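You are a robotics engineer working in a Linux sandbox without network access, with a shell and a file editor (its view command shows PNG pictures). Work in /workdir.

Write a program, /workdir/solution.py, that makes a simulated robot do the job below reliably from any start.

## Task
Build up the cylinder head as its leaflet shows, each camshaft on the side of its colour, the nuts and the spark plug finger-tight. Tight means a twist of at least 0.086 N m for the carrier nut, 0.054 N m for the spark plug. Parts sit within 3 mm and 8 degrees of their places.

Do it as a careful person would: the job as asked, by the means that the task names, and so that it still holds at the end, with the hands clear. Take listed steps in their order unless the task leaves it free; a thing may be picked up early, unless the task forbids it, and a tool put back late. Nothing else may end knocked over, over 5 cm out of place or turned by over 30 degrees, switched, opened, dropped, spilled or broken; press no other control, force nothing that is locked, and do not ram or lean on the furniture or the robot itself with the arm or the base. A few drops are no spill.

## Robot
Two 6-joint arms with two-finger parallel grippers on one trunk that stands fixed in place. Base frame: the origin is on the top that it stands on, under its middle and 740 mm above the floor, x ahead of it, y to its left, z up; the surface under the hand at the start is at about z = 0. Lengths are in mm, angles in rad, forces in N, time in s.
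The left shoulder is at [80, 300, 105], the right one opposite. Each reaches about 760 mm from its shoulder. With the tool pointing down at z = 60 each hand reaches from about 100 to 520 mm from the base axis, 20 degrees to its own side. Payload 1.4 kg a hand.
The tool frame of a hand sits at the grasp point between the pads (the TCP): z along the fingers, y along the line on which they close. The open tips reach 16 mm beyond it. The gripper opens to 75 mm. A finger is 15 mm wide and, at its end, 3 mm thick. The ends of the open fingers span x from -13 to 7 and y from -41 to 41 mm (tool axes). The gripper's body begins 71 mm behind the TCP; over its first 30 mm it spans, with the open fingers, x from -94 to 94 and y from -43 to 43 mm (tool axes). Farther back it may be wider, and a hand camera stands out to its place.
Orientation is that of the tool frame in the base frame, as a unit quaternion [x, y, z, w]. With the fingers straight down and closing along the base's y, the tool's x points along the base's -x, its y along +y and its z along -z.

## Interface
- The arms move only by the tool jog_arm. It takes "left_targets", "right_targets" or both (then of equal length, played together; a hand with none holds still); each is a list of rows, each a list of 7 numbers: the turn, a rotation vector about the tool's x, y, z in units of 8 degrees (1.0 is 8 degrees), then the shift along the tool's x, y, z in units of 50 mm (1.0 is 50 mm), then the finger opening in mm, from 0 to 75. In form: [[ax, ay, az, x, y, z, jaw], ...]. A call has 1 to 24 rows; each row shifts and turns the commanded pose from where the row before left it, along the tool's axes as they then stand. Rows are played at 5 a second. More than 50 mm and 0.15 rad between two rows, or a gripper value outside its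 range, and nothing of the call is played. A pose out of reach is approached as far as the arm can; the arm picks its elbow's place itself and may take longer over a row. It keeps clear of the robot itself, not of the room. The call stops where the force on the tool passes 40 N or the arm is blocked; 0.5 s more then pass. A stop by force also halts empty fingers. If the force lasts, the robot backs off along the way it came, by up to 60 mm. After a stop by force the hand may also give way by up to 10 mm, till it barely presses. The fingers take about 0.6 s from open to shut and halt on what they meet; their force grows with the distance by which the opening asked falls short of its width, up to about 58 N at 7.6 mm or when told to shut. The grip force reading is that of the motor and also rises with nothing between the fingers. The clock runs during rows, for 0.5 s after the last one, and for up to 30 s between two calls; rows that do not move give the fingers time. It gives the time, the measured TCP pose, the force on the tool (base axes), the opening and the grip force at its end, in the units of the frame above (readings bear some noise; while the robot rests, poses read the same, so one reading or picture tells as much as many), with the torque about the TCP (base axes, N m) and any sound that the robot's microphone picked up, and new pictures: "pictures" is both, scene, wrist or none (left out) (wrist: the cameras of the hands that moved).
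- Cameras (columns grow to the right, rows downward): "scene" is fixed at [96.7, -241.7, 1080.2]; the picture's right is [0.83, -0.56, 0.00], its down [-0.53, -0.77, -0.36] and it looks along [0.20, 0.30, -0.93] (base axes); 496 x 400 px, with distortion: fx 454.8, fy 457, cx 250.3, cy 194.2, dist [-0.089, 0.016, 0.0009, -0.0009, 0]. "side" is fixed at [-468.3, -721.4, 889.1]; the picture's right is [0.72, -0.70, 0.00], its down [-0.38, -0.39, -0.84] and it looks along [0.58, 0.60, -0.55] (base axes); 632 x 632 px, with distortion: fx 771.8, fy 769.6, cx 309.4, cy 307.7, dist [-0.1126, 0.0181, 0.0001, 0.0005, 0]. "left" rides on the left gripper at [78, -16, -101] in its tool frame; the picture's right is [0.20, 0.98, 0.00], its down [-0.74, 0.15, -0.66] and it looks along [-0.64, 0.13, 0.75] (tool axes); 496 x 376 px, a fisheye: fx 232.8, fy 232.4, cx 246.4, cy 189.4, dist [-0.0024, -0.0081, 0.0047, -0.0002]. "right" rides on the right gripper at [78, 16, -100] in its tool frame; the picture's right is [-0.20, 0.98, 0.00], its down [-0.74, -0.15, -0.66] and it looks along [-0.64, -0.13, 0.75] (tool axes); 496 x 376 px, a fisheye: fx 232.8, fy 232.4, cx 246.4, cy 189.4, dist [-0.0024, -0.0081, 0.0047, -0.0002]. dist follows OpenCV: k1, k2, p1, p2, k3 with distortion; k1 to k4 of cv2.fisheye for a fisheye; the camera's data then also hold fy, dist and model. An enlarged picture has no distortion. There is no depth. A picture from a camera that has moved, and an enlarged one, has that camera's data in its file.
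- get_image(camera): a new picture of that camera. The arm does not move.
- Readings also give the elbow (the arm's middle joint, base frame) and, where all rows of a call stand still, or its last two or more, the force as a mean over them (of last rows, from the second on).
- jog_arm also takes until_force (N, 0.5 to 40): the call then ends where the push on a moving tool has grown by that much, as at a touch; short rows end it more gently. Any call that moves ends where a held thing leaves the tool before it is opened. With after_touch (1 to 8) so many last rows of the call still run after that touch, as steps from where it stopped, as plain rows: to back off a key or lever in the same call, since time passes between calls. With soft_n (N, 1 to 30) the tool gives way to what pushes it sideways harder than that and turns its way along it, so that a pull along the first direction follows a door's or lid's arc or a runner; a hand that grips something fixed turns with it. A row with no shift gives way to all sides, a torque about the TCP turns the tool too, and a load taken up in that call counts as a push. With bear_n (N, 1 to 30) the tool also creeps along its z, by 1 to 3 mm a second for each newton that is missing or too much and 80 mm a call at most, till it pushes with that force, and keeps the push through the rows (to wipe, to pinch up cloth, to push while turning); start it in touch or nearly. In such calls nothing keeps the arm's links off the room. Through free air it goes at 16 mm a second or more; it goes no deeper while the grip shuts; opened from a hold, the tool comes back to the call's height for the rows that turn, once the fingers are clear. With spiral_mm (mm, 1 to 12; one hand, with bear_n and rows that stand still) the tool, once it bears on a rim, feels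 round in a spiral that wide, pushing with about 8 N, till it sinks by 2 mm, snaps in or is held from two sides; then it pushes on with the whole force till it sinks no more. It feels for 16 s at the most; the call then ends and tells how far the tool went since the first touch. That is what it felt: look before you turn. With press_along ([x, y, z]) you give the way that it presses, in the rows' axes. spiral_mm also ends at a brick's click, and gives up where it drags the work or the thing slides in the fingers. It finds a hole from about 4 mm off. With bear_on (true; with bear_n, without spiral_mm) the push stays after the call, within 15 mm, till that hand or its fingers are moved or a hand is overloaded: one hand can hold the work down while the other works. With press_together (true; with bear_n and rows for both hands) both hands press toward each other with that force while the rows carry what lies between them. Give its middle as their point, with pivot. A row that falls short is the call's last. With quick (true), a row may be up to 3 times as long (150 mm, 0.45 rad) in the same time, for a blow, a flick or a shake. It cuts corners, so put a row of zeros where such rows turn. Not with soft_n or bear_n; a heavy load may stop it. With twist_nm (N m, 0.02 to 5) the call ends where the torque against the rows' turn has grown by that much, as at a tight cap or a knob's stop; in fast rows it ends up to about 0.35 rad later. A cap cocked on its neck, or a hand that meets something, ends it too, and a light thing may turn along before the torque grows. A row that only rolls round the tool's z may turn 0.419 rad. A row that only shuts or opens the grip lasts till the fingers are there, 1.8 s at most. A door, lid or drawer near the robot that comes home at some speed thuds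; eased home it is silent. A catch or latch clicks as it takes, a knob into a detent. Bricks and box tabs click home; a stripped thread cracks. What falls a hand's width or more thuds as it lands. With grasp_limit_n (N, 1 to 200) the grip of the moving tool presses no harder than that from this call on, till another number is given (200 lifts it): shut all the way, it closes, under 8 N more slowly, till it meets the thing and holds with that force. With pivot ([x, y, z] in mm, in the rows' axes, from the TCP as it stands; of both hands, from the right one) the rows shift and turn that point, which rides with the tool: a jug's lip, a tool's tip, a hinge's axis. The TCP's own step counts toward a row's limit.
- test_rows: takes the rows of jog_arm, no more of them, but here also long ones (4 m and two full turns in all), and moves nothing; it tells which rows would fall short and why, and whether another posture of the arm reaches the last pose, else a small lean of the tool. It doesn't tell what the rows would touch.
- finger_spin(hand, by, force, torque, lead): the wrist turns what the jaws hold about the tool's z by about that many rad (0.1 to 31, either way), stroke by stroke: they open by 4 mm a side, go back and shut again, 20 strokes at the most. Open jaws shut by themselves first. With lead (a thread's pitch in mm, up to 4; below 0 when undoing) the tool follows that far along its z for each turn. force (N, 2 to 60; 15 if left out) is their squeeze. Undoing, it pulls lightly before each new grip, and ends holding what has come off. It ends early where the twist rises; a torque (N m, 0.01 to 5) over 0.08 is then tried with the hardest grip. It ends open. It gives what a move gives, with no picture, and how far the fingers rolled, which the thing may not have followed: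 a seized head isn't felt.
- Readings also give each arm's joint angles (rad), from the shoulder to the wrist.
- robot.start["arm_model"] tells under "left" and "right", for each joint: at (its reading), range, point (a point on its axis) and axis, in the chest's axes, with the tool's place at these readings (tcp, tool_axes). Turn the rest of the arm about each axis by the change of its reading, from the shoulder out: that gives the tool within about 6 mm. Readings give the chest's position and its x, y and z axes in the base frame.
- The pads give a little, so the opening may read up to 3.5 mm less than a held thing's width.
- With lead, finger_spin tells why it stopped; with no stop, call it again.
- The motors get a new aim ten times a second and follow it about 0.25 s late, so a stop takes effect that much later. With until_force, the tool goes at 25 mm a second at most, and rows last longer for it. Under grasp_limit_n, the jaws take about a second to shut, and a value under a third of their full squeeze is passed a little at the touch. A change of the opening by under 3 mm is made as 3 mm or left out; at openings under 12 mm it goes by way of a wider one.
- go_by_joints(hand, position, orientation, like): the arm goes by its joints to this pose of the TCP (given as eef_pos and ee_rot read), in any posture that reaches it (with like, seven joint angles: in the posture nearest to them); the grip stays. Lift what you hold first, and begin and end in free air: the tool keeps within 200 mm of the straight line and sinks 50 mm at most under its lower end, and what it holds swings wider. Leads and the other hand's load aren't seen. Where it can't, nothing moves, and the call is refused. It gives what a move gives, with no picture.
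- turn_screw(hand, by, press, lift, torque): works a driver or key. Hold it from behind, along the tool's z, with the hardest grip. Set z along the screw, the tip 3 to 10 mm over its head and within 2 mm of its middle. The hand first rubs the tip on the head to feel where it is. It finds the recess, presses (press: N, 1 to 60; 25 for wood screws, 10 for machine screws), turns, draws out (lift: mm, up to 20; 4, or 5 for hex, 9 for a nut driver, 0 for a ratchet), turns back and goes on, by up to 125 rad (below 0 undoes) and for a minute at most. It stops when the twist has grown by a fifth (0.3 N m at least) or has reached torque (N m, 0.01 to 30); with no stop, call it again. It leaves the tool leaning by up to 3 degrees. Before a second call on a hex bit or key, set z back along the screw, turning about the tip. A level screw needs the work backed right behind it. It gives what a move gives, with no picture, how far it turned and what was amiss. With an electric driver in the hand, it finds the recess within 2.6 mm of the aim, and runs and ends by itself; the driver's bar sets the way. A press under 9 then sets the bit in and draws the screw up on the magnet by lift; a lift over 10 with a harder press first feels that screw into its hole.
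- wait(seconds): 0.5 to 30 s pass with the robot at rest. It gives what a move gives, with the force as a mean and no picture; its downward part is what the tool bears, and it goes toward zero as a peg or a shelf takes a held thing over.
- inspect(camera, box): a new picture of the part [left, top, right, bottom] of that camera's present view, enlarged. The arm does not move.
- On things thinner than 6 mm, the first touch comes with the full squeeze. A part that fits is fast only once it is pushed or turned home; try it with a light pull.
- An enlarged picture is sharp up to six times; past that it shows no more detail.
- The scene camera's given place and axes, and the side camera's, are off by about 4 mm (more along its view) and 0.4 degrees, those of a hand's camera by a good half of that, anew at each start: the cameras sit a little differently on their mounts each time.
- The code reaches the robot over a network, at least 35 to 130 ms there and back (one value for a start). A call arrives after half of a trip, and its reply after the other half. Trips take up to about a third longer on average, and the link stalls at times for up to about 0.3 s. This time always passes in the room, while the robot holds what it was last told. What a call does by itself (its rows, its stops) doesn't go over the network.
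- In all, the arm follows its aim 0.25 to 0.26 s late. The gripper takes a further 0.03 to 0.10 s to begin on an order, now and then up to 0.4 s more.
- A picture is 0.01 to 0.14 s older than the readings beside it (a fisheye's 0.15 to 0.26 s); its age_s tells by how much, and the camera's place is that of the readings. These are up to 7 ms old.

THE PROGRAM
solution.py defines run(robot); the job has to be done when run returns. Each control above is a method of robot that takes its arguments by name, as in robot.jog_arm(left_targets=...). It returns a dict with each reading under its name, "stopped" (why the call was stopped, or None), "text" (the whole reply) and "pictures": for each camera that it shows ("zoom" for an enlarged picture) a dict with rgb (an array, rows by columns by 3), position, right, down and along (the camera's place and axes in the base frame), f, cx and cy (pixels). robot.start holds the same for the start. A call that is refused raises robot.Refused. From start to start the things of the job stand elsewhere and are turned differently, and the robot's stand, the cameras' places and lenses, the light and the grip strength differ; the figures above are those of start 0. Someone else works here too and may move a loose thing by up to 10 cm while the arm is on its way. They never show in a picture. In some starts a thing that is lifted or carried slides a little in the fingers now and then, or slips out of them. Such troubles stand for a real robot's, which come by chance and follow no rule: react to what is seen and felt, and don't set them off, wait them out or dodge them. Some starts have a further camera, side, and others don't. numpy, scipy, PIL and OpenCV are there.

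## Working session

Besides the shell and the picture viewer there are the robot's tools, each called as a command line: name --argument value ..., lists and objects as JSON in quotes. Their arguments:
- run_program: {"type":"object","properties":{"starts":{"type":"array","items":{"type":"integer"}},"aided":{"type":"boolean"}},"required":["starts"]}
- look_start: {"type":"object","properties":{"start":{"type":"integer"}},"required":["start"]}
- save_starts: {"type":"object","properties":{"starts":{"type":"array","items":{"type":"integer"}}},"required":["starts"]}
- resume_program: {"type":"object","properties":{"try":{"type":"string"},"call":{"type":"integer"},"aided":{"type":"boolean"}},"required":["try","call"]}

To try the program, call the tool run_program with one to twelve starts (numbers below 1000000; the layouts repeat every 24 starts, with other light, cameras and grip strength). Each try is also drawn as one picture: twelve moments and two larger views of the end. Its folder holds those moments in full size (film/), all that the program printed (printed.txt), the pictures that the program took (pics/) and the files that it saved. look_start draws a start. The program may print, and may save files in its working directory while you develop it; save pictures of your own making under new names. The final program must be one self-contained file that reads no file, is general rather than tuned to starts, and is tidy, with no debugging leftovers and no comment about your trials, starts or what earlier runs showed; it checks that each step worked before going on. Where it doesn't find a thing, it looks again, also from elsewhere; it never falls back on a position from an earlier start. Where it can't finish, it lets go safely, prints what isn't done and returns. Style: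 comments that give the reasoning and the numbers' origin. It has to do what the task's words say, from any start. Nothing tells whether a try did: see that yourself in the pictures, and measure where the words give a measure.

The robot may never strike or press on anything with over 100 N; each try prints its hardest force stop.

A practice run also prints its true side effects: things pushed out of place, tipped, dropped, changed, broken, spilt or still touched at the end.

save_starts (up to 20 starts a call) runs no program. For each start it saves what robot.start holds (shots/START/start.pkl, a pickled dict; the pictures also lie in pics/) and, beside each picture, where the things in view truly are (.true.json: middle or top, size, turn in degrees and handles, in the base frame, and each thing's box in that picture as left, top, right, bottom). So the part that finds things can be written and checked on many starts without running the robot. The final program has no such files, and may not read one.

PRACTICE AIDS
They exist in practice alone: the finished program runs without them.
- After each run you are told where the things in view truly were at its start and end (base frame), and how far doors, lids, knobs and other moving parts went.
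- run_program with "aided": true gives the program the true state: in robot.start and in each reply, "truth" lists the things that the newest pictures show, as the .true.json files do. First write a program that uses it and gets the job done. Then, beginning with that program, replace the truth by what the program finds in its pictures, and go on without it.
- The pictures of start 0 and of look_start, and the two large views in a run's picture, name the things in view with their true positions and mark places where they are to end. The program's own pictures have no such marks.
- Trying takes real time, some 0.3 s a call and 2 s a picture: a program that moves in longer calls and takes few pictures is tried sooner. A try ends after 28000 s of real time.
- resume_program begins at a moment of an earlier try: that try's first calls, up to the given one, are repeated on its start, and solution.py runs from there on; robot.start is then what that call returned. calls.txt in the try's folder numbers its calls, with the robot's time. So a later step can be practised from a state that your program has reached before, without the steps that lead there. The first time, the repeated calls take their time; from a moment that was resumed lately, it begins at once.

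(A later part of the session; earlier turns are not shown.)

```bash
cd /workdir; cat src/30_view.py src/40_arm.py
```

```text
# ---------------------------------------------------------------------------
# Pictures, and fitting shapes to their edges.
# ---------------------------------------------------------------------------
def camera_pose(picture):
    axes = np.array([picture["right"], picture["down"], picture["along"]], float).T
    u, _, vt = np.linalg.svd(axes)
    return pose(u @ vt, picture["position"])


class View:
    """An enlarged picture (a pinhole view) and the best known pose of its camera."""
    DIRECTIONS = 12

    def __init__(self, picture, camera, screens=()):
        self.rgb = np.asarray(picture["rgb"])
        self.f = float(picture["f"])
        self.centre = np.array([picture["cx"], picture["cy"]], float)
        self.size = np.array(self.rgb.shape[1::-1])
        self.camera = camera
        self.screens = list(screens)          # (shape, pose) of what may stand in the way
        # The root evens out the contrast of edges in shadow and in light.
        tone = cv2.GaussianBlur(np.sqrt(self.rgb.astype(np.float32) * 255), (0, 0), 0.7)
        self.gx = cv2.Scharr(tone, cv2.CV_32F, 1, 0, scale=1 / 32)
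        self.gy = cv2.Scharr(tone, cv2.CV_32F, 0, 1, scale=1 / 32)
        self._maps = {}

    def masked(self, shrink, wanted):
        """A smaller view without screens, which has edges only where the table is wanted and not hidden."""
        size = self.size // shrink
        cx, cy = (self.centre + 0.5) / shrink - 0.5
        rgb = cv2.resize(self.rgb[:shrink * size[1], :shrink * size[0]], size, interpolation=cv2.INTER_AREA)
        view = View({"rgb": rgb, "f": self.f / shrink, "cx": cx, "cy": cy}, self.camera)
        pixels = np.stack(np.meshgrid(*[(np.arange(64) + 0.5) * n / 64 for n in size]), axis=-1)
        points = view.on_plane(pixels.reshape(-1, 2), PLATE_TOP + 4)
        shown = (self.unhidden(points) & wanted(points)).reshape(64, 64).astype(np.uint8)
        view.mask = cv2.resize(cv2.dilate(shown, np.ones((3, 3))), size, interpolation=cv2.INTER_NEAREST)
        view.gx, view.gy = view.gx * view.mask[..., None], view.gy * view.mask[..., None]
        return view

    def project(self, points):
        local = apply(inv(self.camera), points)
        return self.centre + self.f * local[..., :2] / np.maximum(local[..., 2:], 1e-3)

    def inside(self, pixels, margin=2):
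        return ((pixels >= margin) & (pixels <= self.size - 1 - margin)).all(axis=-1)

    def ray(self, pixels):
        xy = (np.asarray(pixels, float) - self.centre) / self.f
        return unit(np.concatenate([xy, np.ones_like(xy[..., :1])], axis=-1)) @ self.camera[:3, :3].T

    def on_plane(self, pixels, z):
        eye, ray = self.camera[:3, 3], self.ray(pixels)
        return eye + ray * (z - eye[2]) / np.minimum(ray[..., 2:], -1e-3)

    def scale(self, point):
        """Pixels to the millimetre at a point."""
        return self.f / max(apply(inv(self.camera), point)[2], 1e-3)

    def colours(self, points, measure):
        """A measure of the colour at each of some points; 0 outside the picture."""
        pixels = self.project(np.reshape(points, (1, -1, 3))).astype(np.float32)
        return measure(cv2.remap(self.rgb, pixels, None, cv2.INTER_LINEAR)[0])

    def unhidden(self, points):
        return unhidden(self.screens, self.camera[:3, 3], points)

    def outline(self, shape, T):
        """A shape's visible edge samples: own points, pixels, and normals in the picture."""
        points, tangents = shape.edges(apply(inv(T), self.camera[:3, 3]))
        world = apply(T, points)
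        pixels = self.project(world)
        along = unit(self.project(world + 0.1 * tangents @ T[:3, :3].T) - pixels)
        keep = self.inside(pixels)
        keep[keep] = self.unhidden(world[keep])
        return points[keep], pixels[keep], along[keep, ::-1] * (1, -1)

    def _slopes(self, pixels):
        flat = pixels.reshape(len(pixels), -1, 2).astype(np.float32)
        return [cv2.remap(g, flat, None, cv2.INTER_LINEAR).reshape(*pixels.shape[:-1], 3)
                for g in (self.gx, self.gy)]

    def nearest_edges(self, pixels, normals, reach):
        """For each sample the offset of the best edge along its normal, and its strength (0..1)."""
        steps = np.arange(-reach - 0.5, reach + 0.75, 0.5)
        tangents = normals[:, ::-1] * (-1, 1)
        grid = (pixels[:, None, None] + steps[:, None, None] * normals[:, None, None]
                + np.array([-1.5, 0, 1.5])[:, None] * tangents[:, None, None])
        gx, gy = (g.mean(axis=2) for g in self._slopes(grid))
        across = norm(gx * normals[:, None, :1] + gy * normals[:, None, 1:])
        along = norm(gx * tangents[:, None, :1] + gy * tangents[:, None, 1:])
        before, at, after = across[:, :-2], across[:, 1:-1], across[:, 2:]
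        # An edge counts by how far its slope across outweighs twice its slope along;
        # the grain of the pictures reaches about 2.
        clear = np.maximum(at - 2 * along[:, 1:-1] - 1.5, 0)
        strength = np.where((at >= before) & (at > after), clear / (clear + 4), 0)
        best = np.argmax(strength * np.exp(-0.5 * (steps[1:-1] / (0.7 * reach)) ** 2), axis=1)
        i = np.arange(len(best)), best
        bend = np.minimum(before[i] - 2 * at[i] + after[i], -1e-6)
        return steps[1:-1][best] + np.clip(0.25 * (before[i] - after[i]) / bend, -0.5, 0.5), strength[i]

    def support(self, shape, T, within=0.3):
        """The share of a shape's visible samples with an edge within so many mm, and their count."""
        _, pixels, normals = self.outline(shape, T)
        if len(pixels) < 8:
            return 0.0, len(pixels)
        reach = max(1.0, round(2 * within * self.scale(T[:3, 3])) / 2)
        _, strength = self.nearest_edges(pixels, normals, reach)
        return float(np.minimum(strength / 0.4, 1).mean()), len(pixels)

    def edge_maps(self, spread):
        """For each direction, how much better an edge of it is near a pixel than is usual there."""
        if spread not in self._maps:
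            maps = []
            xx, xy, yy = ((a * b).sum(axis=2) for a, b in
                          ((self.gx, self.gx), (self.gx, self.gy), (self.gy, self.gy)))
            disc = cv2.getStructuringElement(cv2.MORPH_ELLIPSE, (2 * spread + 1,) * 2)
            for k in range(self.DIRECTIONS):
                c, s = math.cos(k * np.pi / self.DIRECTIONS), math.sin(k * np.pi / self.DIRECTIONS)
                across = np.maximum(c * c * xx + 2 * c * s * xy + s * s * yy, 0)
                clear = np.maximum(np.sqrt(across) - 2 * np.sqrt(np.maximum(xx + yy - across, 0)) - 1.5, 0)
                near = cv2.GaussianBlur(cv2.dilate(clear / (clear + 4), disc), (0, 0), 0.5 + spread / 2)
                maps.append(near - 0.7 * cv2.blur(near, (12 * spread + 9,) * 2))
            self._maps[spread] = np.array(maps)
        return self._maps[spread]

    def slide(self, shape, T, reach, spread):
        """How well the outline fits at each shift of up to reach pixels: an array, rows down."""
        _, pixels, normals = self.outline(shape, T)
        score = np.zeros((2 * reach + 1,) * 2, np.float32)
        maps = self.edge_maps(spread)
        kinds = np.round(np.arctan2(normals[:, 1], normals[:, 0]) * self.DIRECTIONS / np.pi).astype(int)
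        for (x, y), kind in zip(np.round(pixels).astype(int), kinds % self.DIRECTIONS):
            x0, y0 = max(x - reach, 0), max(y - reach, 0)
            part = maps[kind, y0:y + reach + 1, x0:x + reach + 1]
            x0, y0 = x0 - x + reach, y0 - y + reach
            score[y0:y0 + part.shape[0], x0:x0 + part.shape[1]] += part
        return score / max(len(pixels), 8)


def peaks(score, count, apart):
    """The best local maxima of a score map as (value, (x, y) from the map's middle)."""
    tops = np.argwhere(score >= cv2.dilate(score, np.ones((2 * apart + 1,) * 2, np.uint8)))
    values = score[tuple(tops.T)]
    return [(float(values[i]), tops[i, ::-1] - np.array(score.shape[::-1]) // 2)
            for i in np.argsort(-values)[:count]]


def doubt(T, spread, frame=None):
    """Covariance of a pose in its own axes, from three shifts and three turns in another frame's."""
    if frame is None:
        frame = pose(None, T[:3, 3])
    rel = inv(T) @ frame
    carry = np.zeros((6, 6))
    carry[:3, :3] = carry[3:, 3:] = rel[:3, :3]
    carry[:3, 3:] = np.cross(rel[:3, 3], rel[:3, :3].T).T
    return carry @ np.diag(np.square(spread)) @ carry.T


def fit(views, shape, T, covariance, reaches, start=None):
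    """Move a shape onto the edges in some views.

    T is where it is expected and covariance how far off that may be; reaches are the distances
    in mm over which edges are sought, round by round. Gives the pose and its information matrix
    from the pictures alone.
    """
    prior = np.linalg.inv(covariance)
    now = T if start is None else start
    information = np.zeros((6, 6))
    for reach in reaches:
        slopes, misses, weights, widths = [], [], [], []
        for view in views:
            points, pixels, normals = view.outline(shape, now)
            if len(points) < 6:
                continue
            in_pixels = max(1.5, round(2 * reach * view.scale(now[:3, 3])) / 2)
            miss, strength = view.nearest_edges(pixels, normals, in_pixels)
            to_camera = inv(view.camera) @ now
            local = apply(to_camera, points)
            pull = np.c_[normals, -(normals * local[:, :2]).sum(axis=1) / local[:, 2]]
            pull = (pull * view.f / local[:, 2:]) @ to_camera[:3, :3]
            slopes.append(np.c_[pull, np.cross(points, pull)])
            misses.append(miss)
            weights.append(strength)
            widths.append(np.full(len(miss), max(0.5, in_pixels / 4)))
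        if not slopes:
            break
        slopes, misses, weights, widths = map(np.concatenate, (slopes, misses, weights, widths))
        off, step = to_step(inv(T) @ now), np.zeros(6)
        for slack in (4, 2, 1, 1, 1):
            w = weights / (1 + ((misses - slopes @ step) / (slack * widths)) ** 2) ** 2 / (2 * widths) ** 2
            information = slopes.T @ (slopes * w[:, None])
            step = np.linalg.solve(information + prior, slopes.T @ (w * misses) - prior @ off)
        now = now @ from_step(step)
    return now, information


def search(view, shape, guesses, reach, covariance, anchor=(0, 0, 0), level=True, keep=4, fine=True):
    """Find a shape within reach (mm) of one of some poses: (support, pose, information), best first.

    The outline is slid over the picture and the best few places are fitted. With level the
    shape slides at its height, else square to the line of sight. anchor is its middle.
    """
    found, eye = [], view.camera[:3, 3]
    for T in guesses:
        middle = apply(T, anchor)
        scale = view.scale(middle)
        spread = int(np.clip(round(0.6 * scale), 1, 4))
        for value, offset in peaks(view.slide(shape, T, int(reach * scale) + 1, spread), keep, 2 * spread + 1):
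            pixel = view.project(middle) + offset
            moved = view.on_plane(pixel, middle[2]) if level else eye + view.ray(pixel) * norm(middle - eye)
            found.append((value, shift(*(moved - middle)) @ T, max(1.0, 2.5 / scale)))
    results = []
    for _, T, wide in sorted(found, key=lambda f: -f[0])[:keep]:
        reaches = wide * np.array([2, 1.5, 1, 0.6, 0.4, 0.3] if fine else [1.5, 1, 0.6])
        T, information = fit([view], shape, T, covariance(T), reaches)
        results.append((view.support(shape, T)[0], T, information))
    return sorted(results, key=lambda r: -r[0])


def raw_pixels(lens, local):
    """Where points in a camera's frame lie in its plain, distorted picture."""
    off_axis, k = norm(local[..., :2])[..., None] + 1e-9, lens["dist"]
    if lens["model"] == "fisheye":
        a = np.arctan2(off_axis, local[..., 2:])
        radius = a * (1 + k[0] * a ** 2 + k[1] * a ** 4 + k[2] * a ** 6 + k[3] * a ** 8)
    else:
        a = np.minimum(off_axis / np.maximum(local[..., 2:], 1e-3), 1.2)
        radius = a * (1 + k[0] * a ** 2 + k[1] * a ** 4)
    return local[..., :2] / off_axis * radius * (lens["f"], lens["fy"]) + (lens["cx"], lens["cy"])


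def enlarge(robot, name, camera, point, radius):
    """An enlarged picture of a ball round a point, or None if little of it is in view."""
    lens = robot.start["pictures"][name]
    local = apply(inv(camera), point)
    across = turn_onto(EZ, unit(local))[:3, :2]
    rim = raw_pixels(lens, local + polygon(radius, 16) @ across.T)
    size = lens["rgb"].shape[1::-1]
    low, high = np.clip(rim.min(axis=0), 0, size), np.clip(rim.max(axis=0) + 1, 0, size)
    if local[2] <= 0 or (high - low < np.maximum(0.4 * np.ptp(rim, axis=0), 12)).any():
        return None
    return robot.inspect(camera=name, box=[int(v) for v in (*low, *high)])["pictures"]["zoom"]


def in_sight(robot, name, camera, points, margin):
    """Which points lie in a camera's plain picture, by a margin of pixels."""
    lens = robot.start["pictures"][name]
    local = apply(inv(camera), points)
    pixels, size = raw_pixels(lens, local), np.array(lens["rgb"].shape[1::-1])
    return (local[:, 2] > 0) & ((pixels > margin) & (pixels < size - margin)).all(axis=1)


# ---------------------------------------------------------------------------
# The arms. Joints, in this order: base, shoulder, elbow, wrist pitch, wrist
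# side, roll. Link lengths and ranges are those of robot.start["arm_model"].
# ---------------------------------------------------------------------------
JOINT_LOW = np.array([-2.58, -1.535, 0.40, -1.535, -1.535, -2.059])
JOINT_HIGH = np.array([2.58, 2.059, 3.054, 1.535, 1.535, 2.059])
SHOULDER_OUT, UPPER_ARM, WRIST_LINK = 20.0, 264.0, 74.0
FOREARM, FOREARM_BEND = math.hypot(60, 245), math.atan2(60, 245)
TCP_FROM_WRIST = np.array([44.0, 0.0, 166.3])
# A joint rests short of its command by its friction: half widths of that dead band (rad).
DEAD_BAND = np.array([12, 24, 21, 22, 22, 16]) * 1e-3
HOLD = 0.5                                        # share of it kept at rest, to keep the gears in mesh
JOINT_MARGIN = 0.05                               # leaves room for the command to lead the joint
STEP_NOISE = 2.0e-3                               # how exactly a joint can be stepped (rad)
# A link trails its motor by this share of the motor's lag, the base by its gears' play at most.
GIVE = np.array([0.7, 0.04, 0.04, 0.04, 0.15, 0.12])
MOST_GIVE = np.array([4, 10, 10, 10, 20, 20]) * 1e-3
SHOULDER_FLEX = 7.5e-3                            # further sag with the upper arm level (rad)


class Trouble(Exception):
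    """A step did not work as planned."""


class Impasse(Exception):
    """The job cannot go on."""


def link_frames(q, base):
    """The frame after each joint, and last the tool's."""
    frames = [shift(*base) @ rot_z(q[0])]
    for step in (shift(SHOULDER_OUT) @ rot_y(q[1]), shift(z=UPPER_ARM) @ rot_y(q[2]),
                 shift(-60, 0, 245) @ rot_y(q[3]), shift(z=WRIST_LINK) @ rot_x(q[4]), rot_z(q[5]),
                 shift(*TCP_FROM_WRIST)):
        frames.append(frames[-1] @ step)
    return frames


def forward(q, base):
    return link_frames(q, base)[-1]


def inverse(T, base):
    """The joints for a tool pose, elbow up, or None where the arm is too short."""
    x, y, z = T[:3, 3] - T[:3, :3] @ TCP_FROM_WRIST - base
    turn = math.atan2(y, x)
    local = rot_z(-turn)[:3, :3] @ T[:3, :3]
    pitch = math.atan2(local[0, 2], local[2, 2]) % (2 * math.pi)
    out = math.hypot(x, y) - SHOULDER_OUT - WRIST_LINK * math.sin(pitch)
    up = z - WRIST_LINK * math.cos(pitch)
    c = (out * out + up * up - UPPER_ARM ** 2 - FOREARM ** 2) / (2 * UPPER_ARM * FOREARM)
    if abs(c) > 1:
        return None
    bend = math.acos(c)
    shoulder = math.atan2(out, up) - math.atan2(FOREARM * math.sin(bend), UPPER_ARM + FOREARM * c)
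    elbow = bend + FOREARM_BEND
    return np.array([turn, shoulder, elbow, pitch - shoulder - elbow,
                     -math.asin(np.clip(local[1, 2], -1, 1)), math.atan2(local[1, 0], local[1, 1])])


def jacobian(q, base, point):
    """Shift of a point of the tool, and the tool's turn, for each joint (base axes)."""
    frames = link_frames(q, base)
    axes = [F[:3, k] for F, k in zip(frames, (2, 1, 1, 1, 0, 2))]
    return np.array([np.r_[np.cross(a, point - F[:3, 3]), a] for F, a in zip(frames, axes)]).T


def as_row(step, jaw):
    return [*(step[3:] / (8 * DEG)).tolist(), *(step[:3] / 50).tolist(), float(jaw)]


def tool_down(point, yaw=0.0, lean=0.0):
    """A tool pose: the fingers point down and lean toward the direction yaw, away from the camera."""
    return shift(*point) @ rot_z(yaw) @ rot_y(np.pi - lean)


class Arm:
    """One arm: what it was told, what it reads, and where its hand truly is."""

    def __init__(self, robot, name):
        self.robot, self.name = robot, name
        start = robot.start
        self.base = np.r_[start["arm_model"][name]["point"][0][:2], start["chest position"][2]].round()
        self.offsets = np.zeros(6)                # true joint angles less the read ones
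        self.foot = self.base                     # where the arm truly stands
        self.bias = np.eye(4)                     # what a picture says is left over, here and now
        self.calibrated = False
        self.centre, self.width = np.zeros(6), DEAD_BAND.copy()     # command less reading, at rest
        self.way = np.zeros(6)                    # the way each joint was last driven
        self.command = None                       # as joints; aim is the same as a pose
        self.read(start)
        self.command, self.aim, self.sure = self.q, forward(self.q, self.base), False
        self.jaw = min(self.gap, 75.0)
        self.mount = inv(forward(self.q, self.base)) @ camera_pose(start["pictures"][name])
        self.part, self.hold = None, None         # what it holds, and that part's pose in the tool frame
        self.unloaded = None                      # the dead bands as they were before it took that up

    def read(self, reply):
        angles = reply[self.name + "_joint angles"]
        side = -1 if self.name == "left" else 1
        q = np.array([side * angles[0], angles[1], angles[3], angles[4],
                      side * (angles[5] - np.pi / 2), side * angles[6]])
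        # The angles are good to 0.6 mrad and the tool's place to 0.2 mm; both are made use of.
        T = forward(q, self.base)
        slopes = jacobian(q, self.base, T[:3, 3])[:3] * 0.6e-3
        q += 0.6e-3 * slopes.T @ np.linalg.solve(slopes @ slopes.T + 0.2 ** 2 * np.eye(3),
                                                 reply[self.name + "_eef_pos"] - T[:3, 3])
        if self.command is not None:
            q -= np.clip(GIVE * (self.command - q), -MOST_GIVE, MOST_GIVE)
        self.q, self.gap, self.reply = q, reply[self.name + "_finger_gap"], reply

    # -- where the hand truly is -------------------------------------------------------------
    @staticmethod
    def sagged(q):
        return q + np.array([0, SHOULDER_FLEX * math.sin(q[1]), 0, 0, 0, 0])

    def pose_at(self, q):
        return self.bias @ forward(self.sagged(q) + self.offsets, self.foot)

    @property
    def pose(self):
        return self.pose_at(self.q)

    def joints_for(self, T, margin=JOINT_MARGIN):
        """The readings at which the tool truly has this pose, or None if it is out of reach."""
        q = inverse(inv(self.bias) @ T, self.foot)
        if q is None:
            return None
        q = 2 * q - self.sagged(q) - self.offsets
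        return q if (q > JOINT_LOW + margin).all() and (q < JOINT_HIGH - margin).all() else None

    def reach(self, point):
        return math.hypot(point[0] - self.base[0], point[1] - self.base[1])

    def around(self, azimuth, reach, z):
        return np.array([self.base[0] + reach * math.cos(azimuth), self.base[1] + reach * math.sin(azimuth), z])

    def azimuth(self, point):
        return math.atan2(point[1] - self.base[1], point[0] - self.base[0])

    # -- commands ----------------------------------------------------------------------------
    def anchor(self):
        """Make the command exactly known again. The hand must be in free air."""
        q = np.clip(self.q + self.centre, JOINT_LOW + 0.02, JOINT_HIGH - 0.02)
        T = forward(q, self.base)
        try:
            reply = self.robot.go_by_joints(hand=self.name, position=T[:3, 3].round(1).tolist(),
                                            orientation=Rotation.from_matrix(T[:3, :3]).as_quat().tolist(),
                                            like=list(self.reply[self.name + "_joint angles"]))
        except self.robot.Refused:
            return
        self.command, self.aim, self.sure = q, T, not reply["stopped"]
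        self.read(reply)

    def rows(self, commands, jaws):
        """The rows for some joint commands, a long one split, and the commanded pose they end at."""
        rows, here, before = [], self.aim, self.command
        for q, jaw in zip(commands, jaws):
            whole = to_step(inv(here) @ forward(q, self.base))
            n = int(max(norm(whole[:3]) / 45, norm(whole[3:]) / 0.14)) + 1
            for k in range(1, n + 1):
                step = to_step(inv(here) @ forward(before + (q - before) * k / n, self.base))
                # The robot rounds each row to 0.1 mm; so must this account, or it would drift.
                step = np.r_[step[:3].round(1), step[3:].round(4)]
                rows.append(as_row(step, jaw))
                here = here @ from_step(step)
            before = q
        return rows, here

    def allowed(self, path):
        """Whether the robot, which keeps clear of itself, would let the arm pass through these joints."""
        marks = path[::-(len(path) // 24 + 1)][::-1]
        poses = [self.aim] + [forward(q + self.centre, self.base) for q in marks]
        rows = [as_row(to_step(inv(A) @ B), self.jaw) for A, B in zip(poses, poses[1:])]
        return "every row" in self.robot.test_rows(**{self.name + "_targets": rows})["text"]

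    def play(self, commands, jaws=None):
        """Play joint commands, a row each."""
        commands = [np.clip(q, JOINT_LOW + 0.004, JOINT_HIGH - 0.004) for q in commands]
        jaws = jaws or [self.jaw] * len(commands)
        rows, self.aim = self.rows(commands, jaws)
        self.command, self.jaw = commands[-1], jaws[-1]
        for k in range(0, len(rows), 24):
            reply = self.robot.jog_arm(**{self.name + "_targets": rows[k:k + 24]})
            self.read(reply)
            if reply["stopped"] or "out of reach" in reply["text"]:
                self.lose_count(reply)
                if reply["stopped"] or k + 24 < len(rows):
                    raise Trouble(f"the {self.name} arm was stopped: {reply['stopped'] or 'out of reach'}")

    def lose_count(self, reply):
        """After a stop or a row that fell short, the command is only known to be near the reading."""
        self.command, self.sure = None, False
        self.read(reply)
        self.command = self.q + (0 if reply["stopped"] else self.centre + HOLD * self.way * self.width)
        self.aim = forward(self.command, self.base)

    def leading(self, path):
        """Commands that lead each joint along a path by its dead band, and the last ways driven."""
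        commands, driven, before = [], np.zeros(6), self.q
        for q in path:
            moves = np.abs(q - before) > 7e-4
            driven = np.where(moves, np.sign(q - before), driven)
            before = np.where(moves, q, before)
            commands.append(q + self.centre + np.where(driven, driven, HOLD * self.way) * self.width)
        return commands, driven

    def follow(self, path, learn=0.4, jaw=None):
        """Move through joint angles, a row each, the jaws first.

        In free air the share learn of what each joint falls short by is put down to its dead band.
        """
        before, waiting = self.q, []
        if jaw is not None:
            self.jaw, waiting = jaw, [self.command] * 2
        commands, driven = self.leading(path)
        self.way = np.where(driven, driven, self.way)
        # Three more rows let the arm arrive; then the lead is eased, or the joints would creep on.
        self.play(waiting + commands + commands[-1:] * 2 + [path[-1] + self.centre + HOLD * self.way * self.width])
        if learn and self.sure:
            moved = np.abs(self.q - before) > 1.5e-3
            # A joint that stuck needs a little more than it was given.
            short = np.where(moved, np.clip(path[-1] - self.q, -0.03, 0.03),
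                             driven * np.clip(0.5 * np.abs(path[-1] - self.q), 2.5e-3, 7e-3)) * (driven != 0)
            self.centre += np.where(moved, learn, 0.7) * short
            self.width = np.clip(self.width + 0.4 * (1 - learn) * driven * short, 0.6 * DEAD_BAND, 1.6 * DEAD_BAND)

    def line(self, goal, step=12.0, start=None):
        """Joint readings along a straight line to a true pose, easing out; None if out of reach."""
        start = self.pose if start is None else start
        whole = to_step(inv(start) @ goal)
        n = int(max(norm(whole[:3]) / step, norm(whole[3:]) / (step / 150))) + 1
        shares = [k / n for k in range(1, n)] + ([1 - 0.3 / n] if n > 1 else []) + [1]
        path = [self.joints_for(start @ from_step(whole * share), 0.02) for share in shares]
        return None if any(q is None for q in path) else path

    def move(self, goal, step=12.0, learn=0.4):
        path = self.line(goal, step)
        if path is None:
            raise Trouble(f"the {self.name} arm cannot reach along a line")
        self.follow(path, learn)

    def heave(self, by):
        """Raise or lower the hand by the shoulder alone.

        The top of the head is level with the shoulder, so there this goes straight up and down,
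        however far the joint is off; a move of all joints strays by 2 mm or so.
        """
        angle = by / (self.reach(self.pose[:3, 3]) - SHOULDER_OUT)
        self.follow([self.q - (0, a, 0, 0, 0, 0) for a in np.linspace(0, angle, int(abs(by) / 5) + 2)[1:]], 0)

    def error(self, goal, point):
        """What a point of the tool (tool frame) and the tool's turn lack of a pose, in base axes."""
        now = self.pose
        return np.r_[apply(goal, point) - apply(now, point), to_step(goal @ inv(now))[3:]]

    def correction(self, goal, point, limits):
        """The joint step that best makes up an error.

        Each joint that is moved lands a little off, so only those are moved that are worth it:
        in the end just the wrist, whose levers are short.
        """
        lack = self.error(goal, point) / limits
        slopes = jacobian(self.q + self.offsets, self.foot, apply(inv(self.bias) @ self.pose, point)) / limits[:, None]
        best = np.inf, None
        for count in range(1, 7):
            for joints in map(list, itertools.combinations(range(6), count)):
                step = np.zeros(6)
                step[joints] = np.linalg.lstsq(slopes[:, joints], lack, rcond=None)[0]
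                cost = norm(lack - slopes @ step) ** 2 + ((STEP_NOISE * slopes[:, joints]) ** 2).sum()
                if cost < best[0] and (np.abs(self.q + step - (JOINT_LOW + JOINT_HIGH) / 2)
                                       < (JOINT_HIGH - JOINT_LOW) / 2 - 0.02).all():
                    best = cost, step
        if best[1] is None:
            raise Trouble(f"the {self.name} arm is at a joint's limit")
        return best[1]

    def settle(self, goal, point, sideways, height, tilt=1.0 * DEG, turn=1.5 * DEG, tries=8):
        """Bring a point of the tool to where a pose has it. Tells whether that came within the limits."""
        limits = np.array([sideways, sideways, height, tilt, tilt, turn])
        learnt = self.centre.copy(), self.width.copy()
        for _ in range(tries):
            lack = self.error(goal, point) / limits
            if max(norm(lack[:2]), abs(lack[2]), norm(lack[3:5]), abs(lack[5])) <= 1:
                return True
            self.follow([self.q + self.correction(goal, point, limits)])
        # Something may be in the way, and its push is not to be taken for the joints' friction.
        self.centre, self.width = learnt
        return False

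    def grip(self, opening):
        self.play([self.command] * 2, [opening] * 2)

    def load(self, part, hold):
        self.part, self.hold, self.unloaded = part, hold, (self.centre.copy(), self.width.copy())

    def unload(self):
        """The arm no longer bears the part, whose weight it had learnt to make up for."""
        self.part, (self.centre, self.width) = None, self.unloaded

    def release(self, opening):
        """Open the jaws, but first command the middle of every dead band, so that the arm does not spring."""
        self.play([self.q + self.centre] * 4, [self.jaw] * 2 + [opening] * 2)

    # -- the camera --------------------------------------------------------------------------
    @property
    def camera(self):
        return self.pose @ self.mount

    def look(self, point, radius):
        """An enlarged view of a ball round a point."""
        picture = enlarge(self.robot, self.name, self.camera, point, radius)
        if picture is None:
            raise Trouble(f"the {self.name} hand's camera does not face what it is to look at")
        return View(picture, self.camera, self.screens())

    def limbs(self):
        """The whole arm, as it stands in a fixed camera's way."""
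        s = Shape(10.0)
        joints = [F[:3, 3] for F in link_frames(self.q, self.base)]
        for a, b in zip(joints[1:], joints[2:]):
            if norm(b - a) > 1:
                s.prism(shift(*a) @ turn_onto(EZ, unit(b - a)), 42, -30, norm(b - a) + 30)
        return s, np.eye(4)

    def screens(self):
        """The hand, and what it holds."""
        held = [(self.part.shape, self.pose @ self.hold)] if self.part else []
        return [(hand_shape(round(self.gap)), self.pose)] + held
```

```bash
cd /workdir; cat src/45_space.py src/50_calibrate.py src/55_kinds.py src/60_survey.py
```

```text
# ---------------------------------------------------------------------------
# Keeping clear of things, and ways through the free space.
# ---------------------------------------------------------------------------
class Thing:
    """A shape at a pose."""

    def __init__(self, shape, T):
        self.shape, self.pose = shape, T


class Space:
    """What a hand has to keep clear of: things as clouds of points, big plain ones as solids."""
    ENOUGH = 20.0                                 # clearances are not worked out beyond this

    def __init__(self, things, blocks):
        self.cloud = np.vstack([apply(t.pose, t.shape.skin) for t in things])
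        self.blocks = blocks

    def near(self, point, radius=330.0):
        part = Space.__new__(Space)
        part.cloud, part.blocks = self.cloud[norm(self.cloud - point) < radius], self.blocks
        return part

    def clearance(self, solids, T):
        """The least distance from solids, given in the frame T, to anything but the table."""
        corners = np.vstack([solid.corners for solid in solids])
        world = apply(T, corners)
        least = min([self.ENOUGH] + [block.distance(world).min() for block in self.blocks])
        points = self.cloud[self.cloud[:, 2] > world[:, 2].min() - least]
        points = apply(inv(T), points)
        points = points[((points > corners.min(axis=0) - least) & (points < corners.max(axis=0) + least)).all(axis=1)]
        for solid in solids:
            close = points[((points > solid.low - least) & (points < solid.high + least)).all(axis=1)]
            if len(close):
                least = min(least, solid.distance(close).min())
        return least


def hand_solids(arm, gap):
    return hand_shape(round(gap)).solids + [camera_solid(arm.name)]


def lowest(solids, T):
    return min(apply(T, solid.corners)[:, 2].min() for solid in solids)


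def moving_solids(arm):
    """The hand and what it holds, in the tool frame."""
    solids = hand_solids(arm, max(arm.gap, arm.jaw))
    if arm.part:
        solids = solids + [Solid(apply(arm.hold, arm.part.shape.corners))]
    return solids


def leant(arm, T, most=70 * DEG, margin=JOINT_MARGIN):
    """Joints for a pose, the tool leaning outward about its tips as far as the reach demands; None past most."""
    tips = apply(T, TIPS)
    frame = shift(*tips) @ rot_z(arm.azimuth(tips))
    for lean in np.arange(0, most + 1e-6, 2.5 * DEG):
        q = arm.joints_for(frame @ rot_y(-lean) @ inv(frame) @ T, margin)
        if q is not None:
            return q
    return None


def raised(arm, T, rise, back=0.0, spare=0.0, empty=True):
    """A pose raised and drawn back, or None. After the first 10 mm the tool may lean by 0.6 degrees a millimetre.

    Empty fingers rise in the plane of their pads, so as not to rub what lies between them.
    """
    up = unit(EZ - empty * T[2, 1] * T[:3, 1])
    q = leant(arm, shift(*up * rise) @ T @ shift(z=-back), 0.6 * DEG * max(rise + back - 10, 0) + spare,
              JOINT_MARGIN + 0.02 * (rise > 14))
    return None if q is None else arm.pose_at(q)


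def lifted(arm, T, rise, reaches=(0, np.inf)):
    """Joints for a pose raised by so much, and on the way drawn in or out to between two reaches."""
    azimuth, reach = arm.azimuth(T[:3, 3]), arm.reach(T[:3, 3])
    reach += np.clip(np.clip(reach, *reaches) - reach, -1.5 * rise, 1.5 * rise)
    return leant(arm, pose(T[:3, :3], arm.around(azimuth, reach, T[2, 3] + rise)))


def joint_lines(arm, marks, step):
    """Rows through some sets of joints, the first left out, so that the tool goes at most step mm in each."""
    rows = []
    for a, b in zip(marks, marks[1:]):
        poses = [forward(q, arm.base) for q in np.linspace(a, b, 5)]
        steps = np.array([to_step(inv(A) @ B) for A, B in zip(poses, poses[1:])])
        n = np.ceil(4 * max(norm(steps[:, :3]).max() / step, norm(steps[:, 3:]).max() / (step / 280)) - 1e-3)
        rows += list(np.linspace(a, b, int(n) + 1)[1:])
    return rows


def route(arm, goal, space):
    """Rows of joints to goal: up, across and down, no higher than it takes to pass over everything."""
    solids = moving_solids(arm)

    def room(q):
        T = arm.pose_at(q)
        return min(space.clearance(solids, T), lowest(solids, T))

    def climb(q, height, reaches):
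        T = arm.pose_at(q)
        rise = max(height - lowest(solids, T), 0)
        return [q] + [lifted(arm, T, z, reaches) for z in np.linspace(0, rise, math.ceil(rise / 45) + 1)[1:]]

    first, last = room(arm.q) - 1, room(goal) - 1
    # The arm trails a quick move by up to a centimetre; near its ends it goes slowly. Where
    # there is not that much room, it goes more slowly still. Close to the arm's foot the hand
    # had best move out as it rises, or it may meet the shoulder; far out it cannot rise much.
    for pace, reaches, height in itertools.product((1, 0.5, 0.2), ((230, np.inf), (0, np.inf), (230, 380)),
                                                   (0, 45, 75, 110, 145, 170, 200, 230)):
        up, down = climb(arm.q, height, reaches), climb(goal, height, reaches)[::-1]
        if any(q is None for q in up + down):
            continue
        legs = ((up, min(8 * pace, first), 24), ([up[-1], down[0]], 14 * pace, 36), (down, min(8 * pace, last), 20))
        if all(room(q) >= need for marks, need, _ in legs for q in joint_lines(arm, marks, 16 * max(pace, 0.5))):
            rows = [arm.q]
            for marks, _, step in legs:
                rows += joint_lines(arm, marks, step * max(pace, 0.35))
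                if len(rows) > 1 and len(marks) > 1:          # each leg eases out
                    rows.insert(-1, 0.3 * rows[-2] + 0.7 * rows[-1])
            if arm.allowed(rows[1:] or [goal]):
                return rows[1:] or [goal]
    stuck(arm, goal, space)  # DEV
    raise Trouble(f"the {arm.name} arm has no clear way")


# ---------------------------------------------------------------------------
# Calibration. The hand and its camera lie some degrees off the readings, as
# if each joint's zero were off; views of the head tell by how much.
# ---------------------------------------------------------------------------
OFFSET_SPREAD = np.array([8, 10, 10, 20, 40, 60]) * 1e-3
FOOT_SPREAD = np.array([10, 10, 6])               # takes up the fixed camera's error too
HEAD_MIDDLE = (0, 0, 75)


def find_mount(arm):
    """Place the camera in the tool frame by how it sees its own open fingers."""
    view = arm.look(apply(arm.pose, (0, 0, 2)), 58)
    view.screens = []
    found = search(view, hand_shape(round(arm.gap)), [arm.pose], 6,
                   lambda T: doubt(T, [3, 3, 3, 1e-4, 1e-4, 1e-4]), (0, 0, 10), level=False)
    support, T, _ = found[0]
    if support > 0.6:
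        arm.mount = inv(T) @ arm.camera
    return support > 0.6


def solve_offsets(arm, sightings, head):
    """Fit an arm's offsets, and its foot's place, to (link angles, head in the tool frame) pairs."""
    # A single view is good to about 0.4 mm and 0.1 degree, the joints' play included.
    noise = np.array([0.4, 0.4, 0.4, 0.002, 0.002, 0.002])
    spread = np.r_[OFFSET_SPREAD, FOOT_SPREAD]

    def misses(x):
        return np.concatenate([to_step(inv(forward(links + x[:6], arm.base + x[6:])) @ head @ inv(seen)) / noise
                               for links, seen in sightings] + [x / spread])

    x = least_squares(misses, np.r_[arm.offsets, arm.foot - arm.base], x_scale=spread, loss="soft_l1", f_scale=2.0).x
    arm.offsets, arm.foot = x[:6], arm.base + x[6:]
    log("  resid", np.abs(misses(x)[:-9].reshape(-1, 6)).max(axis=0))  # DEV


# ---------------------------------------------------------------------------
# The kinds of parts: how each can lie, how it can be held, how it is seated.
# ---------------------------------------------------------------------------
SPINS = [rot_z(k * 15 * DEG) for k in range(24)]
ANY_SPIN = [(0.0, T) for T in SPINS]
# Far off, the fingers have to lean outward; close to the arm's foot, inward.
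PITCHES = (0.1, 0.25, 0.4, 0.55, 0.7, 0.85, -0.1, -0.3, -0.45, -0.6, -0.75)
UPSIDE_DOWN, ON_ITS_SIDE = rot_y(np.pi), rot_y(np.pi / 2)


class Grasp:
    """The tool's pose in a part's frame, the width it closes on, and how much less it is liked."""

    def __init__(self, T, width, cost=0.0):
        self.pose, self.width, self.cost = T, width, cost


def pinch(floor, pitch):
    """A pinch across y, the fingers pitched toward x, their lowest corner at the height floor."""
    return tool_down((0, 0, floor + BLADE_FRONT * abs(math.sin(pitch))), 0, pitch) @ shift(z=-TIP_Z)


def upright_grasps(floor, width):
    return [Grasp(pinch(floor, pitch), width, 3 * (pitch - 0.2) ** 2) for pitch in PITCHES]


def camshaft_grasps():
    """Pinches of a lobe, from any side of it and with the camera toward either end."""
    grasps = []
    # The jaws meet the base circle, or one of them the nose's very end; from its flank they would squeeze it round.
    for roll in np.array([0, 12, -12, 22, -22, 32, -32, 80, -80, 90, -90, 100, -100, 148, -148, 164, -164, 180]) * DEG:
        nose = -LOBE_RISE * math.sin(roll)
        low, high = min(-LOBE_BASE, nose - LOBE_NOSE), max(LOBE_BASE, nose + LOBE_NOSE)
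        floor = -7.0 if high - low < 2 * LOBE_BASE + 0.1 else min(-7.0, LOBE_RISE * math.cos(roll) - 3.5)
        for y, side, pitch in itertools.product((VALVE_Y, -VALVE_Y), SIGNS, (0.0, 0.2, 0.4)):
            T = rot_y(roll) @ shift((low + high) / 2, y) @ rot_z(side * np.pi / 2) @ pinch(floor, pitch)
            # The lobe nearer the sprocket is at the centre of mass; held by the other, the shaft tips.
            grasps.append(Grasp(T, high - low, pitch + (y < 0) * 5 + (high - low - 2 * LOBE_BASE) / 5))
    return grasps


class Kind:
    """What all parts of a kind share.

    shape and outline are a fine and a quick model; least is the share of their edges that a
    picture must bear out (shiny steel shows fewer of them); turns leave a part as it was; seatings are
    the (cost, turn) with which it may sit in its seat; entry is how far above that seat it
    first meets the head, and drop from how far above it may be let go; thread is (how far it screws down, its pitch).
    """

    def __init__(self, name, count, shape, outline, least, middle, grasps=(), turns=(np.eye(4),), seatings=(),
                 entry=0.0, drop=1.8, thread=None):
        self.name, self.count, self.shape, self.outline, self.least = name, count, shape, outline, least
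        self.middle, self.radius = np.array(middle, float), norm(shape.corners - middle).max()
        self.grasps, self.turns, self.seatings, self.entry, self.thread = grasps, turns, seatings, entry, thread
        self.drop, self.long = drop, self.radius > 50
        self.rests, self.falls = [], []

    def rest(self, turn=np.eye(4), period=0, raised=0.0, fallen=False):
        """Add a way to lie, which looks the same again after period degrees about the vertical."""
        corners = apply(turn, self.shape.corners)
        x, y, _ = apply(turn, self.middle)
        (self.falls if fallen else self.rests).append(
            (shift(-x, -y, raised - corners[:, 2].min()) @ turn, period * DEG))
        return self


TAPPET = Kind("tappet", 4, tappet_shape(1.5), tappet_shape(2.5), 0.5, (0, 0, 11), upright_grasps(14.0, 26.0),
              SPINS, ANY_SPIN, 17.5, 6.0).rest()
PLUG = Kind("spark plug", 1, plug_shape(1.5), plug_shape(2.5), 0.42, (0, 0, 36), upright_grasps(47.0, 10.6),
            SPINS, ANY_SPIN, 10.8, thread=(6.0, 1.0)).rest(raised=11.0)
DOWEL = Kind("dowel", 2, dowel_shape(1.0), dowel_shape(1.5), 0.6, (0, 0, 12), upright_grasps(13.5, 10.0),
             SPINS, ANY_SPIN, 11.0, 4.5).rest()
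CARRIER = Kind("carrier", 2, carrier_shape(2.0), carrier_shape(4.0), 0.6, (0, 0, 9), upright_grasps(4.0, 18.0),
               SPINS[::12], ANY_SPIN[::12], 31.0, 4.5).rest(period=180)
NUT = Kind("nut", 4, nut_shape(1.0), nut_shape(1.5), 0.5, (0, 0, 5.5), upright_grasps(3.2, 12.8),
           SPINS[::4], ANY_SPIN, 13.0, thread=(8.1, 1.25)).rest(period=60)
# Top-heavy on the flat floor of its saddles, a camshaft rolls a millimetre, or 6 degrees, to one side. So it
# is laid against the side that it leans to, and midway between the stops of its two collars.
CAMSHAFT_LEAN = shift(-0.3, -0.3) @ rot_y(-2.5 * DEG)
CAMSHAFT = Kind("camshaft", 2, camshaft_shape(2.0), camshaft_shape(4.0, any_roll=True), 0.32, (0, 9, 0), camshaft_grasps(),
                seatings=[(0.0, CAMSHAFT_LEAN)], entry=8.5, drop=2.2)
CAMSHAFT.rest(rot_x(6.6 * DEG), period=360).rest(period=360, raised=8.5)
CAMSHAFT_ANY_ROLL = camshaft_shape(2.0, any_roll=True)
RACK = Kind("camshaft rest", 1, rack_shape(3.0), rack_shape(5.0), 0.55, (0, 0, 10)).rest(period=180)
RACK_SLOTS = [turn @ shift(x, 0, 34) for turn in SPINS[::12] for x in (-42, 42)]
STAND = Kind("plug stand", 1, stand_shape(2.0), stand_shape(4.0), 0.55, (0, 0, 12)).rest(period=180)
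KINDS = (CAMSHAFT, RACK, CARRIER, STAND, PLUG, TAPPET, NUT, DOWEL)         # the largest first


class Part(Thing):
    def __init__(self, kind, T, support=1.0, colour=None):
        super().__init__(kind.shape, T)
        self.kind, self.support, self.colour = kind, support, colour
        self.seated = self.tight = False
        self.tries = self.misses = 0              # how often it was gone for, and did not go in

    @property
    def middle(self):
        return apply(self.pose, self.kind.middle)


# ---------------------------------------------------------------------------
# Finding things.
# ---------------------------------------------------------------------------
HEAD = head_shape()
# The head is bolted to its bench, so the bench's fittings are given in the head's frame: its
# top, the mat of the gearbox kit beside it, and the foot of that kit's leaflet.
BENCH_LOW, BENCH_HIGH = np.array([-400, -460]), np.array([330, 315])
MAT = (-158, -900), (128, -313)
OTHER_LEAFLET = shift(201, -640), 265


def leaflet_shape(half_width):
    """An A3 card that leans back by 30 degrees on its prop. Origin under the middle of its lower edge."""
    s = Shape(8.0)
    s.line(*[(x, y, z) for x, y, z in ((0, -210, 2), (0, 210, 2), (148.5, 210, 259), (148.5, -210, 259), (0, -210, 2))])
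    s.solids.append(Solid([(x, y, z) for y in (-half_width, half_width) for x, z in ((0, 0), (156, 270), (165, 0))]))
    return s


class Bench:
    """The free part of the bench top, and what stands round it."""

    def __init__(self, head, leaflet):
        self.head = head
        # A leaflet that was not made out is taken to fill all the room that there is for it.
        self.leaflets = [(leaflet, 216) if leaflet is not None else (head @ shift(195, 22), 280),
                         (head @ OTHER_LEAFLET[0], OTHER_LEAFLET[1])]
        mat = Shape(10.0)
        mat.box((*MAT[0], 0), (*MAT[1], 55))
        mat.box((-60, -640, 0), (60, -480, 200))  # the gearbox shaft that stands on it
        self.fittings = [(mat, head)] + [(leaflet_shape(half), T) for T, half in self.leaflets]
        self.blocks = [Solid(apply(T, solid.corners)) for shape, T in self.fittings for solid in shape.solids]

    def free(self, points, margin=0.0):
        """Whether points are over the free bench top or the head's plate, at least margin inside."""
        xy = apply(inv(self.head), points)[..., :2]
        free = np.minimum(xy - BENCH_LOW, BENCH_HIGH - xy).min(axis=-1) > margin
        taken = [(self.head, *MAT), (self.head, (-68, -60), (68, 60))]
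        for T, low, high in taken + [(T, (4, -half + 10), (165, half - 10)) for T, half in self.leaflets]:
            xy = apply(inv(T), points)[..., :2]
            free &= np.maximum(low - xy, xy - high).max(axis=-1) > margin
        return free


class FixedCamera:
    def __init__(self, robot, name):
        self.robot, self.name = robot, name
        self.camera = camera_pose(robot.start["pictures"][name])

    def look(self, point, radius):
        picture = enlarge(self.robot, self.name, self.camera, point, radius)
        return picture and View(picture, self.camera)


def grid(xs, ys, z=0.0):
    return np.stack([*np.meshgrid(xs, ys, indexing="ij"), np.full((len(xs), len(ys)), z)], axis=-1)


def blueness(rgb):
    """From -1 for pure red to 1 for pure blue; the 30 quiets the grain in the dark."""
    rgb = np.asarray(rgb, float)
    return (rgb[..., 2] - rgb[..., 0]) / (rgb[..., 2] + rgb[..., 0] + 30)


def redness(rgb):
    """Red against green, for the wood has nearly as little blue in it as red paint has."""
    rgb = np.asarray(rgb, float)
    return (rgb[..., 0] - rgb[..., 1]) / (rgb[..., 0] + rgb[..., 1] + 30)


def yellowness(rgb):
    rgb = np.asarray(rgb, float)
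    return (rgb[..., 1] - rgb[..., 2]) / (rgb[..., 1] + rgb[..., 2] + 30)


# Where a part is coloured, and for each colour its measure and the least that this has to be.
PAINT = {CAMSHAFT: ([(x, y, z) for y, radius in ((-3, 5), (3, 5), (73, 19)) for x, z in polygon(radius, 12)],
                    (("blue", blueness, 0.12), ("red", redness, 0.22))),
         DOWEL: ([(x, y, z) for z in (6, 12, 18) for x, y in polygon(2.5, 6)], (("brass", yellowness, 0.2),))}


def colour_of(view, kind, T):
    """The colour that a part has in a view, if it is one that its kind comes in."""
    marks, colours = PAINT[kind]
    marks = apply(T, marks)
    marks = marks[view.inside(view.project(marks))]
    for colour, measure, least in colours:
        if len(marks): log("  paint", kind.name, T[:3, 3].round(), colour, np.percentile(view.colours(marks, measure), 60))  # DEV
        if len(marks) and (view.colours(marks, measure) > least).mean() > 0.4:
            return colour
    return None


def blue_places(eye):
    """Where within the arms' reach a camera sees something like the head's blue base plate."""
    picture = eye.robot.get_image(camera=eye.name)["pictures"][eye.name]
    points = grid(np.arange(100, 701, 5), np.arange(-750, 751, 5), PLATE_TOP)
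    pixels = raw_pixels(picture, apply(inv(eye.camera), points)).astype(np.float32)
    blue = np.clip(blueness(cv2.remap(picture["rgb"], pixels, None, cv2.INTER_LINEAR)) - 0.15, 0, 0.15)
    # Only the plate's border shows: between squares of about 195 and 115 mm.
    score = cv2.boxFilter(blue, -1, (39, 39), normalize=False) - cv2.boxFilter(blue, -1, (23, 23), normalize=False)
    middle = np.array(score.shape) // 2
    return [points[tuple(middle + offset[::-1])]
            for value, offset in peaks(cv2.GaussianBlur(score, (0, 0), 3).astype(np.float32), 3, 20) if value > 1]


def label_balance(view, head):
    """Above 0 where the label on the head's +x side is the bluer one."""
    return sum(a * view.colours(apply(head, grid(a * np.arange(61, 70, 2), np.arange(-22, 23, 4), DECK_TOP)),
                                blueness).mean() for a in SIGNS)


def spot_head(eye):
    """The head's pose as one camera sees it, or None."""
    for place in blue_places(eye):
        view = eye.look(place + (0, 0, 50), 190)
        if view is None:
            continue
        guesses = [shift(*place[:2]) @ rot_z(a * DEG) for a in range(-88, 92, 4)]
        support, head, _ = search(view, HEAD, guesses, 70, lambda T: doubt(T, [15, 15, 0.1, 0.002, 0.002, 0.06]),
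                                  HEAD_MIDDLE)[0]
        log("head", eye.name, support, head[:2, 3], heading(head) / DEG, label_balance(view, head))  # DEV
        if support > 0.45:
            return head if label_balance(view, head) > 0 else head @ rot_z(np.pi)
    return None


def spot_leaflet(eye, head):
    """The pose of the head's leaflet, which stands somewhere behind it, or None."""
    view = eye.look(apply(head, (275, 30, 130)), 330)
    if view is None:
        return None
    guesses = [head @ shift(205, y) @ rot_z(a * DEG) for y in (0, 80) for a in range(-6, 7, 3)]
    support, T, _ = search(view, leaflet_shape(200), guesses, 70,
                           lambda T: doubt(T, [15, 15, 0.1, 0.002, 0.002, 0.05]), (70, 0, 130))[0]
    show(view, [(leaflet_shape(200), T)], "leaflet")  # DEV
    log("leaflet", view.support(leaflet_shape(200), T, 2.0), (inv(head) @ T)[:3, 3], heading(T) / DEG)  # DEV
    return T if view.support(leaflet_shape(200), T, 2.0)[0] > 0.5 else None


def tiles(eye, points, radius):
    """Middles of as few enlarged pictures of this radius as show all of some points that are in view."""
    lens = eye.robot.start["pictures"][eye.name]
    points = points[in_sight(eye.robot, eye.name, eye.camera, points, 4)]
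    local = apply(inv(eye.camera), points)
    pixels = raw_pixels(lens, local)
    # The pictures overlap, so that a thing on a border is whole in one of them.
    spans = 0.85 * radius * lens["f"] / norm(local)
    covers = np.abs(pixels[:, None] - pixels).max(axis=2, initial=0) < spans[:, None]
    left, middles = np.ones(len(points), bool), []
    while left.any():
        # Points that few pictures can show count for more, or they would be left for pictures of their own.
        best = np.argmax(covers[:, left] @ (1.0 / covers[:, left].sum(axis=0)) ** 2)
        middles.append(points[best])
        left &= ~covers[best]
    return middles


def lying_doubt(T, kind, sideways, height, tilt, turn):
    """Covariance of a part that lies somewhere, turning about its middle."""
    return doubt(T, [sideways, sideways, height, tilt, tilt, turn], shift(*apply(T, kind.middle)))


def likely_poses(view, kind, rests):
    """Poses at which a part, lying in one of some ways, fits a masked view best, the best first."""
    found = []
    # Within about 5 degrees of a line of sight a thing looks the same, so a template is slid no farther.
    cells = np.ceil(view.size / view.f / (0.3 if kind.long else 0.18)).astype(int)
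    span = view.size / cells
    for cell in itertools.product(*map(range, cells)):
        pixel = (np.array(cell) + 0.5) * span
        (x0, y0), (x1, y1) = (pixel - span / 2).astype(int), (pixel + span / 2).astype(int)
        if view.mask[y0:y1, x0:x1].mean() < 0.03:
            continue
        scale = view.scale(view.on_plane(pixel, 0))
        spread = int(np.clip(round(scale * (3.0 if kind.long else 0.8)), 1, 3))
        guesses = []
        for T, period in rests:
            headings = np.linspace(0, period, 1 + int(period * kind.radius * scale / (3 * spread)), endpoint=False)
            place = shift(*view.on_plane(pixel, apply(T, kind.middle)[2])[:2])
            guesses += [place @ rot_z(a) @ T for a in headings]
        scores = np.array([view.slide(kind.outline, T, int(span.max() / 2) + 2, spread) for T in guesses])
        for value, offset in peaks(scores.max(axis=0), 4, int(6 * scale) + 1):
            x, y = offset + scores.shape[1] // 2
            T = guesses[np.argmax(scores[:, y, x])]
            middle = apply(T, kind.middle)
            if value > 0.15:
                found.append((value, shift(*(view.on_plane(pixel + offset, middle[2]) - middle)) @ T))
    return [T for _, T in sorted(found, key=lambda f: -f[0])]


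def sweep(view, kind, guesses, bench):
    """The parts of a kind that a view shows at or near some poses."""
    eye, parts, tried = view.camera[:3, 3], [], []
    for T in guesses:
        middle = apply(T, kind.middle)
        nearer = (eye - middle) * PLATE_TOP / (eye - middle)[2]
        if not kind.long and kind is not PLUG and np.abs(apply(inv(bench.head), middle + nearer)[:2]).max() < PLATE_HALF:
            T, middle = shift(*nearer) @ T, middle + nearer         # it stands on the head's plate
        if len(tried) > 2 * kind.count + 3:
            break
        # What is made of the edges of a larger thing lies behind or inside that thing.
        if (not bench.free(middle) or any(norm(middle - other) < 6 for other in tried)
                or not kind.long and not view.unhidden(middle[None])[0]):
            continue
        tried.append(middle)
        loose = (6.0, 0.08) if kind is CAMSHAFT else (0.1, 0.002)
        T, _ = fit([view], kind.outline, T, lying_doubt(T, kind, 4, *loose, 0.15),
                   (5, 4, 3, 2, 1.5, 1) if kind.long else (1.5, 1, 0.7))
        support, count = view.support(kind.outline, T, 0.6)
        if support > kind.least and count > 0.55 * len(kind.outline.edges(apply(inv(T), eye))[0]):
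            parts.append(Part(kind, T, support, colour_of(view, kind, T) if kind in PAINT else None))
            parts[-1].share = count / len(kind.outline.edges(apply(inv(T), eye))[0])  # DEV
    return [part for part in parts if part.colour or kind not in PAINT]
```

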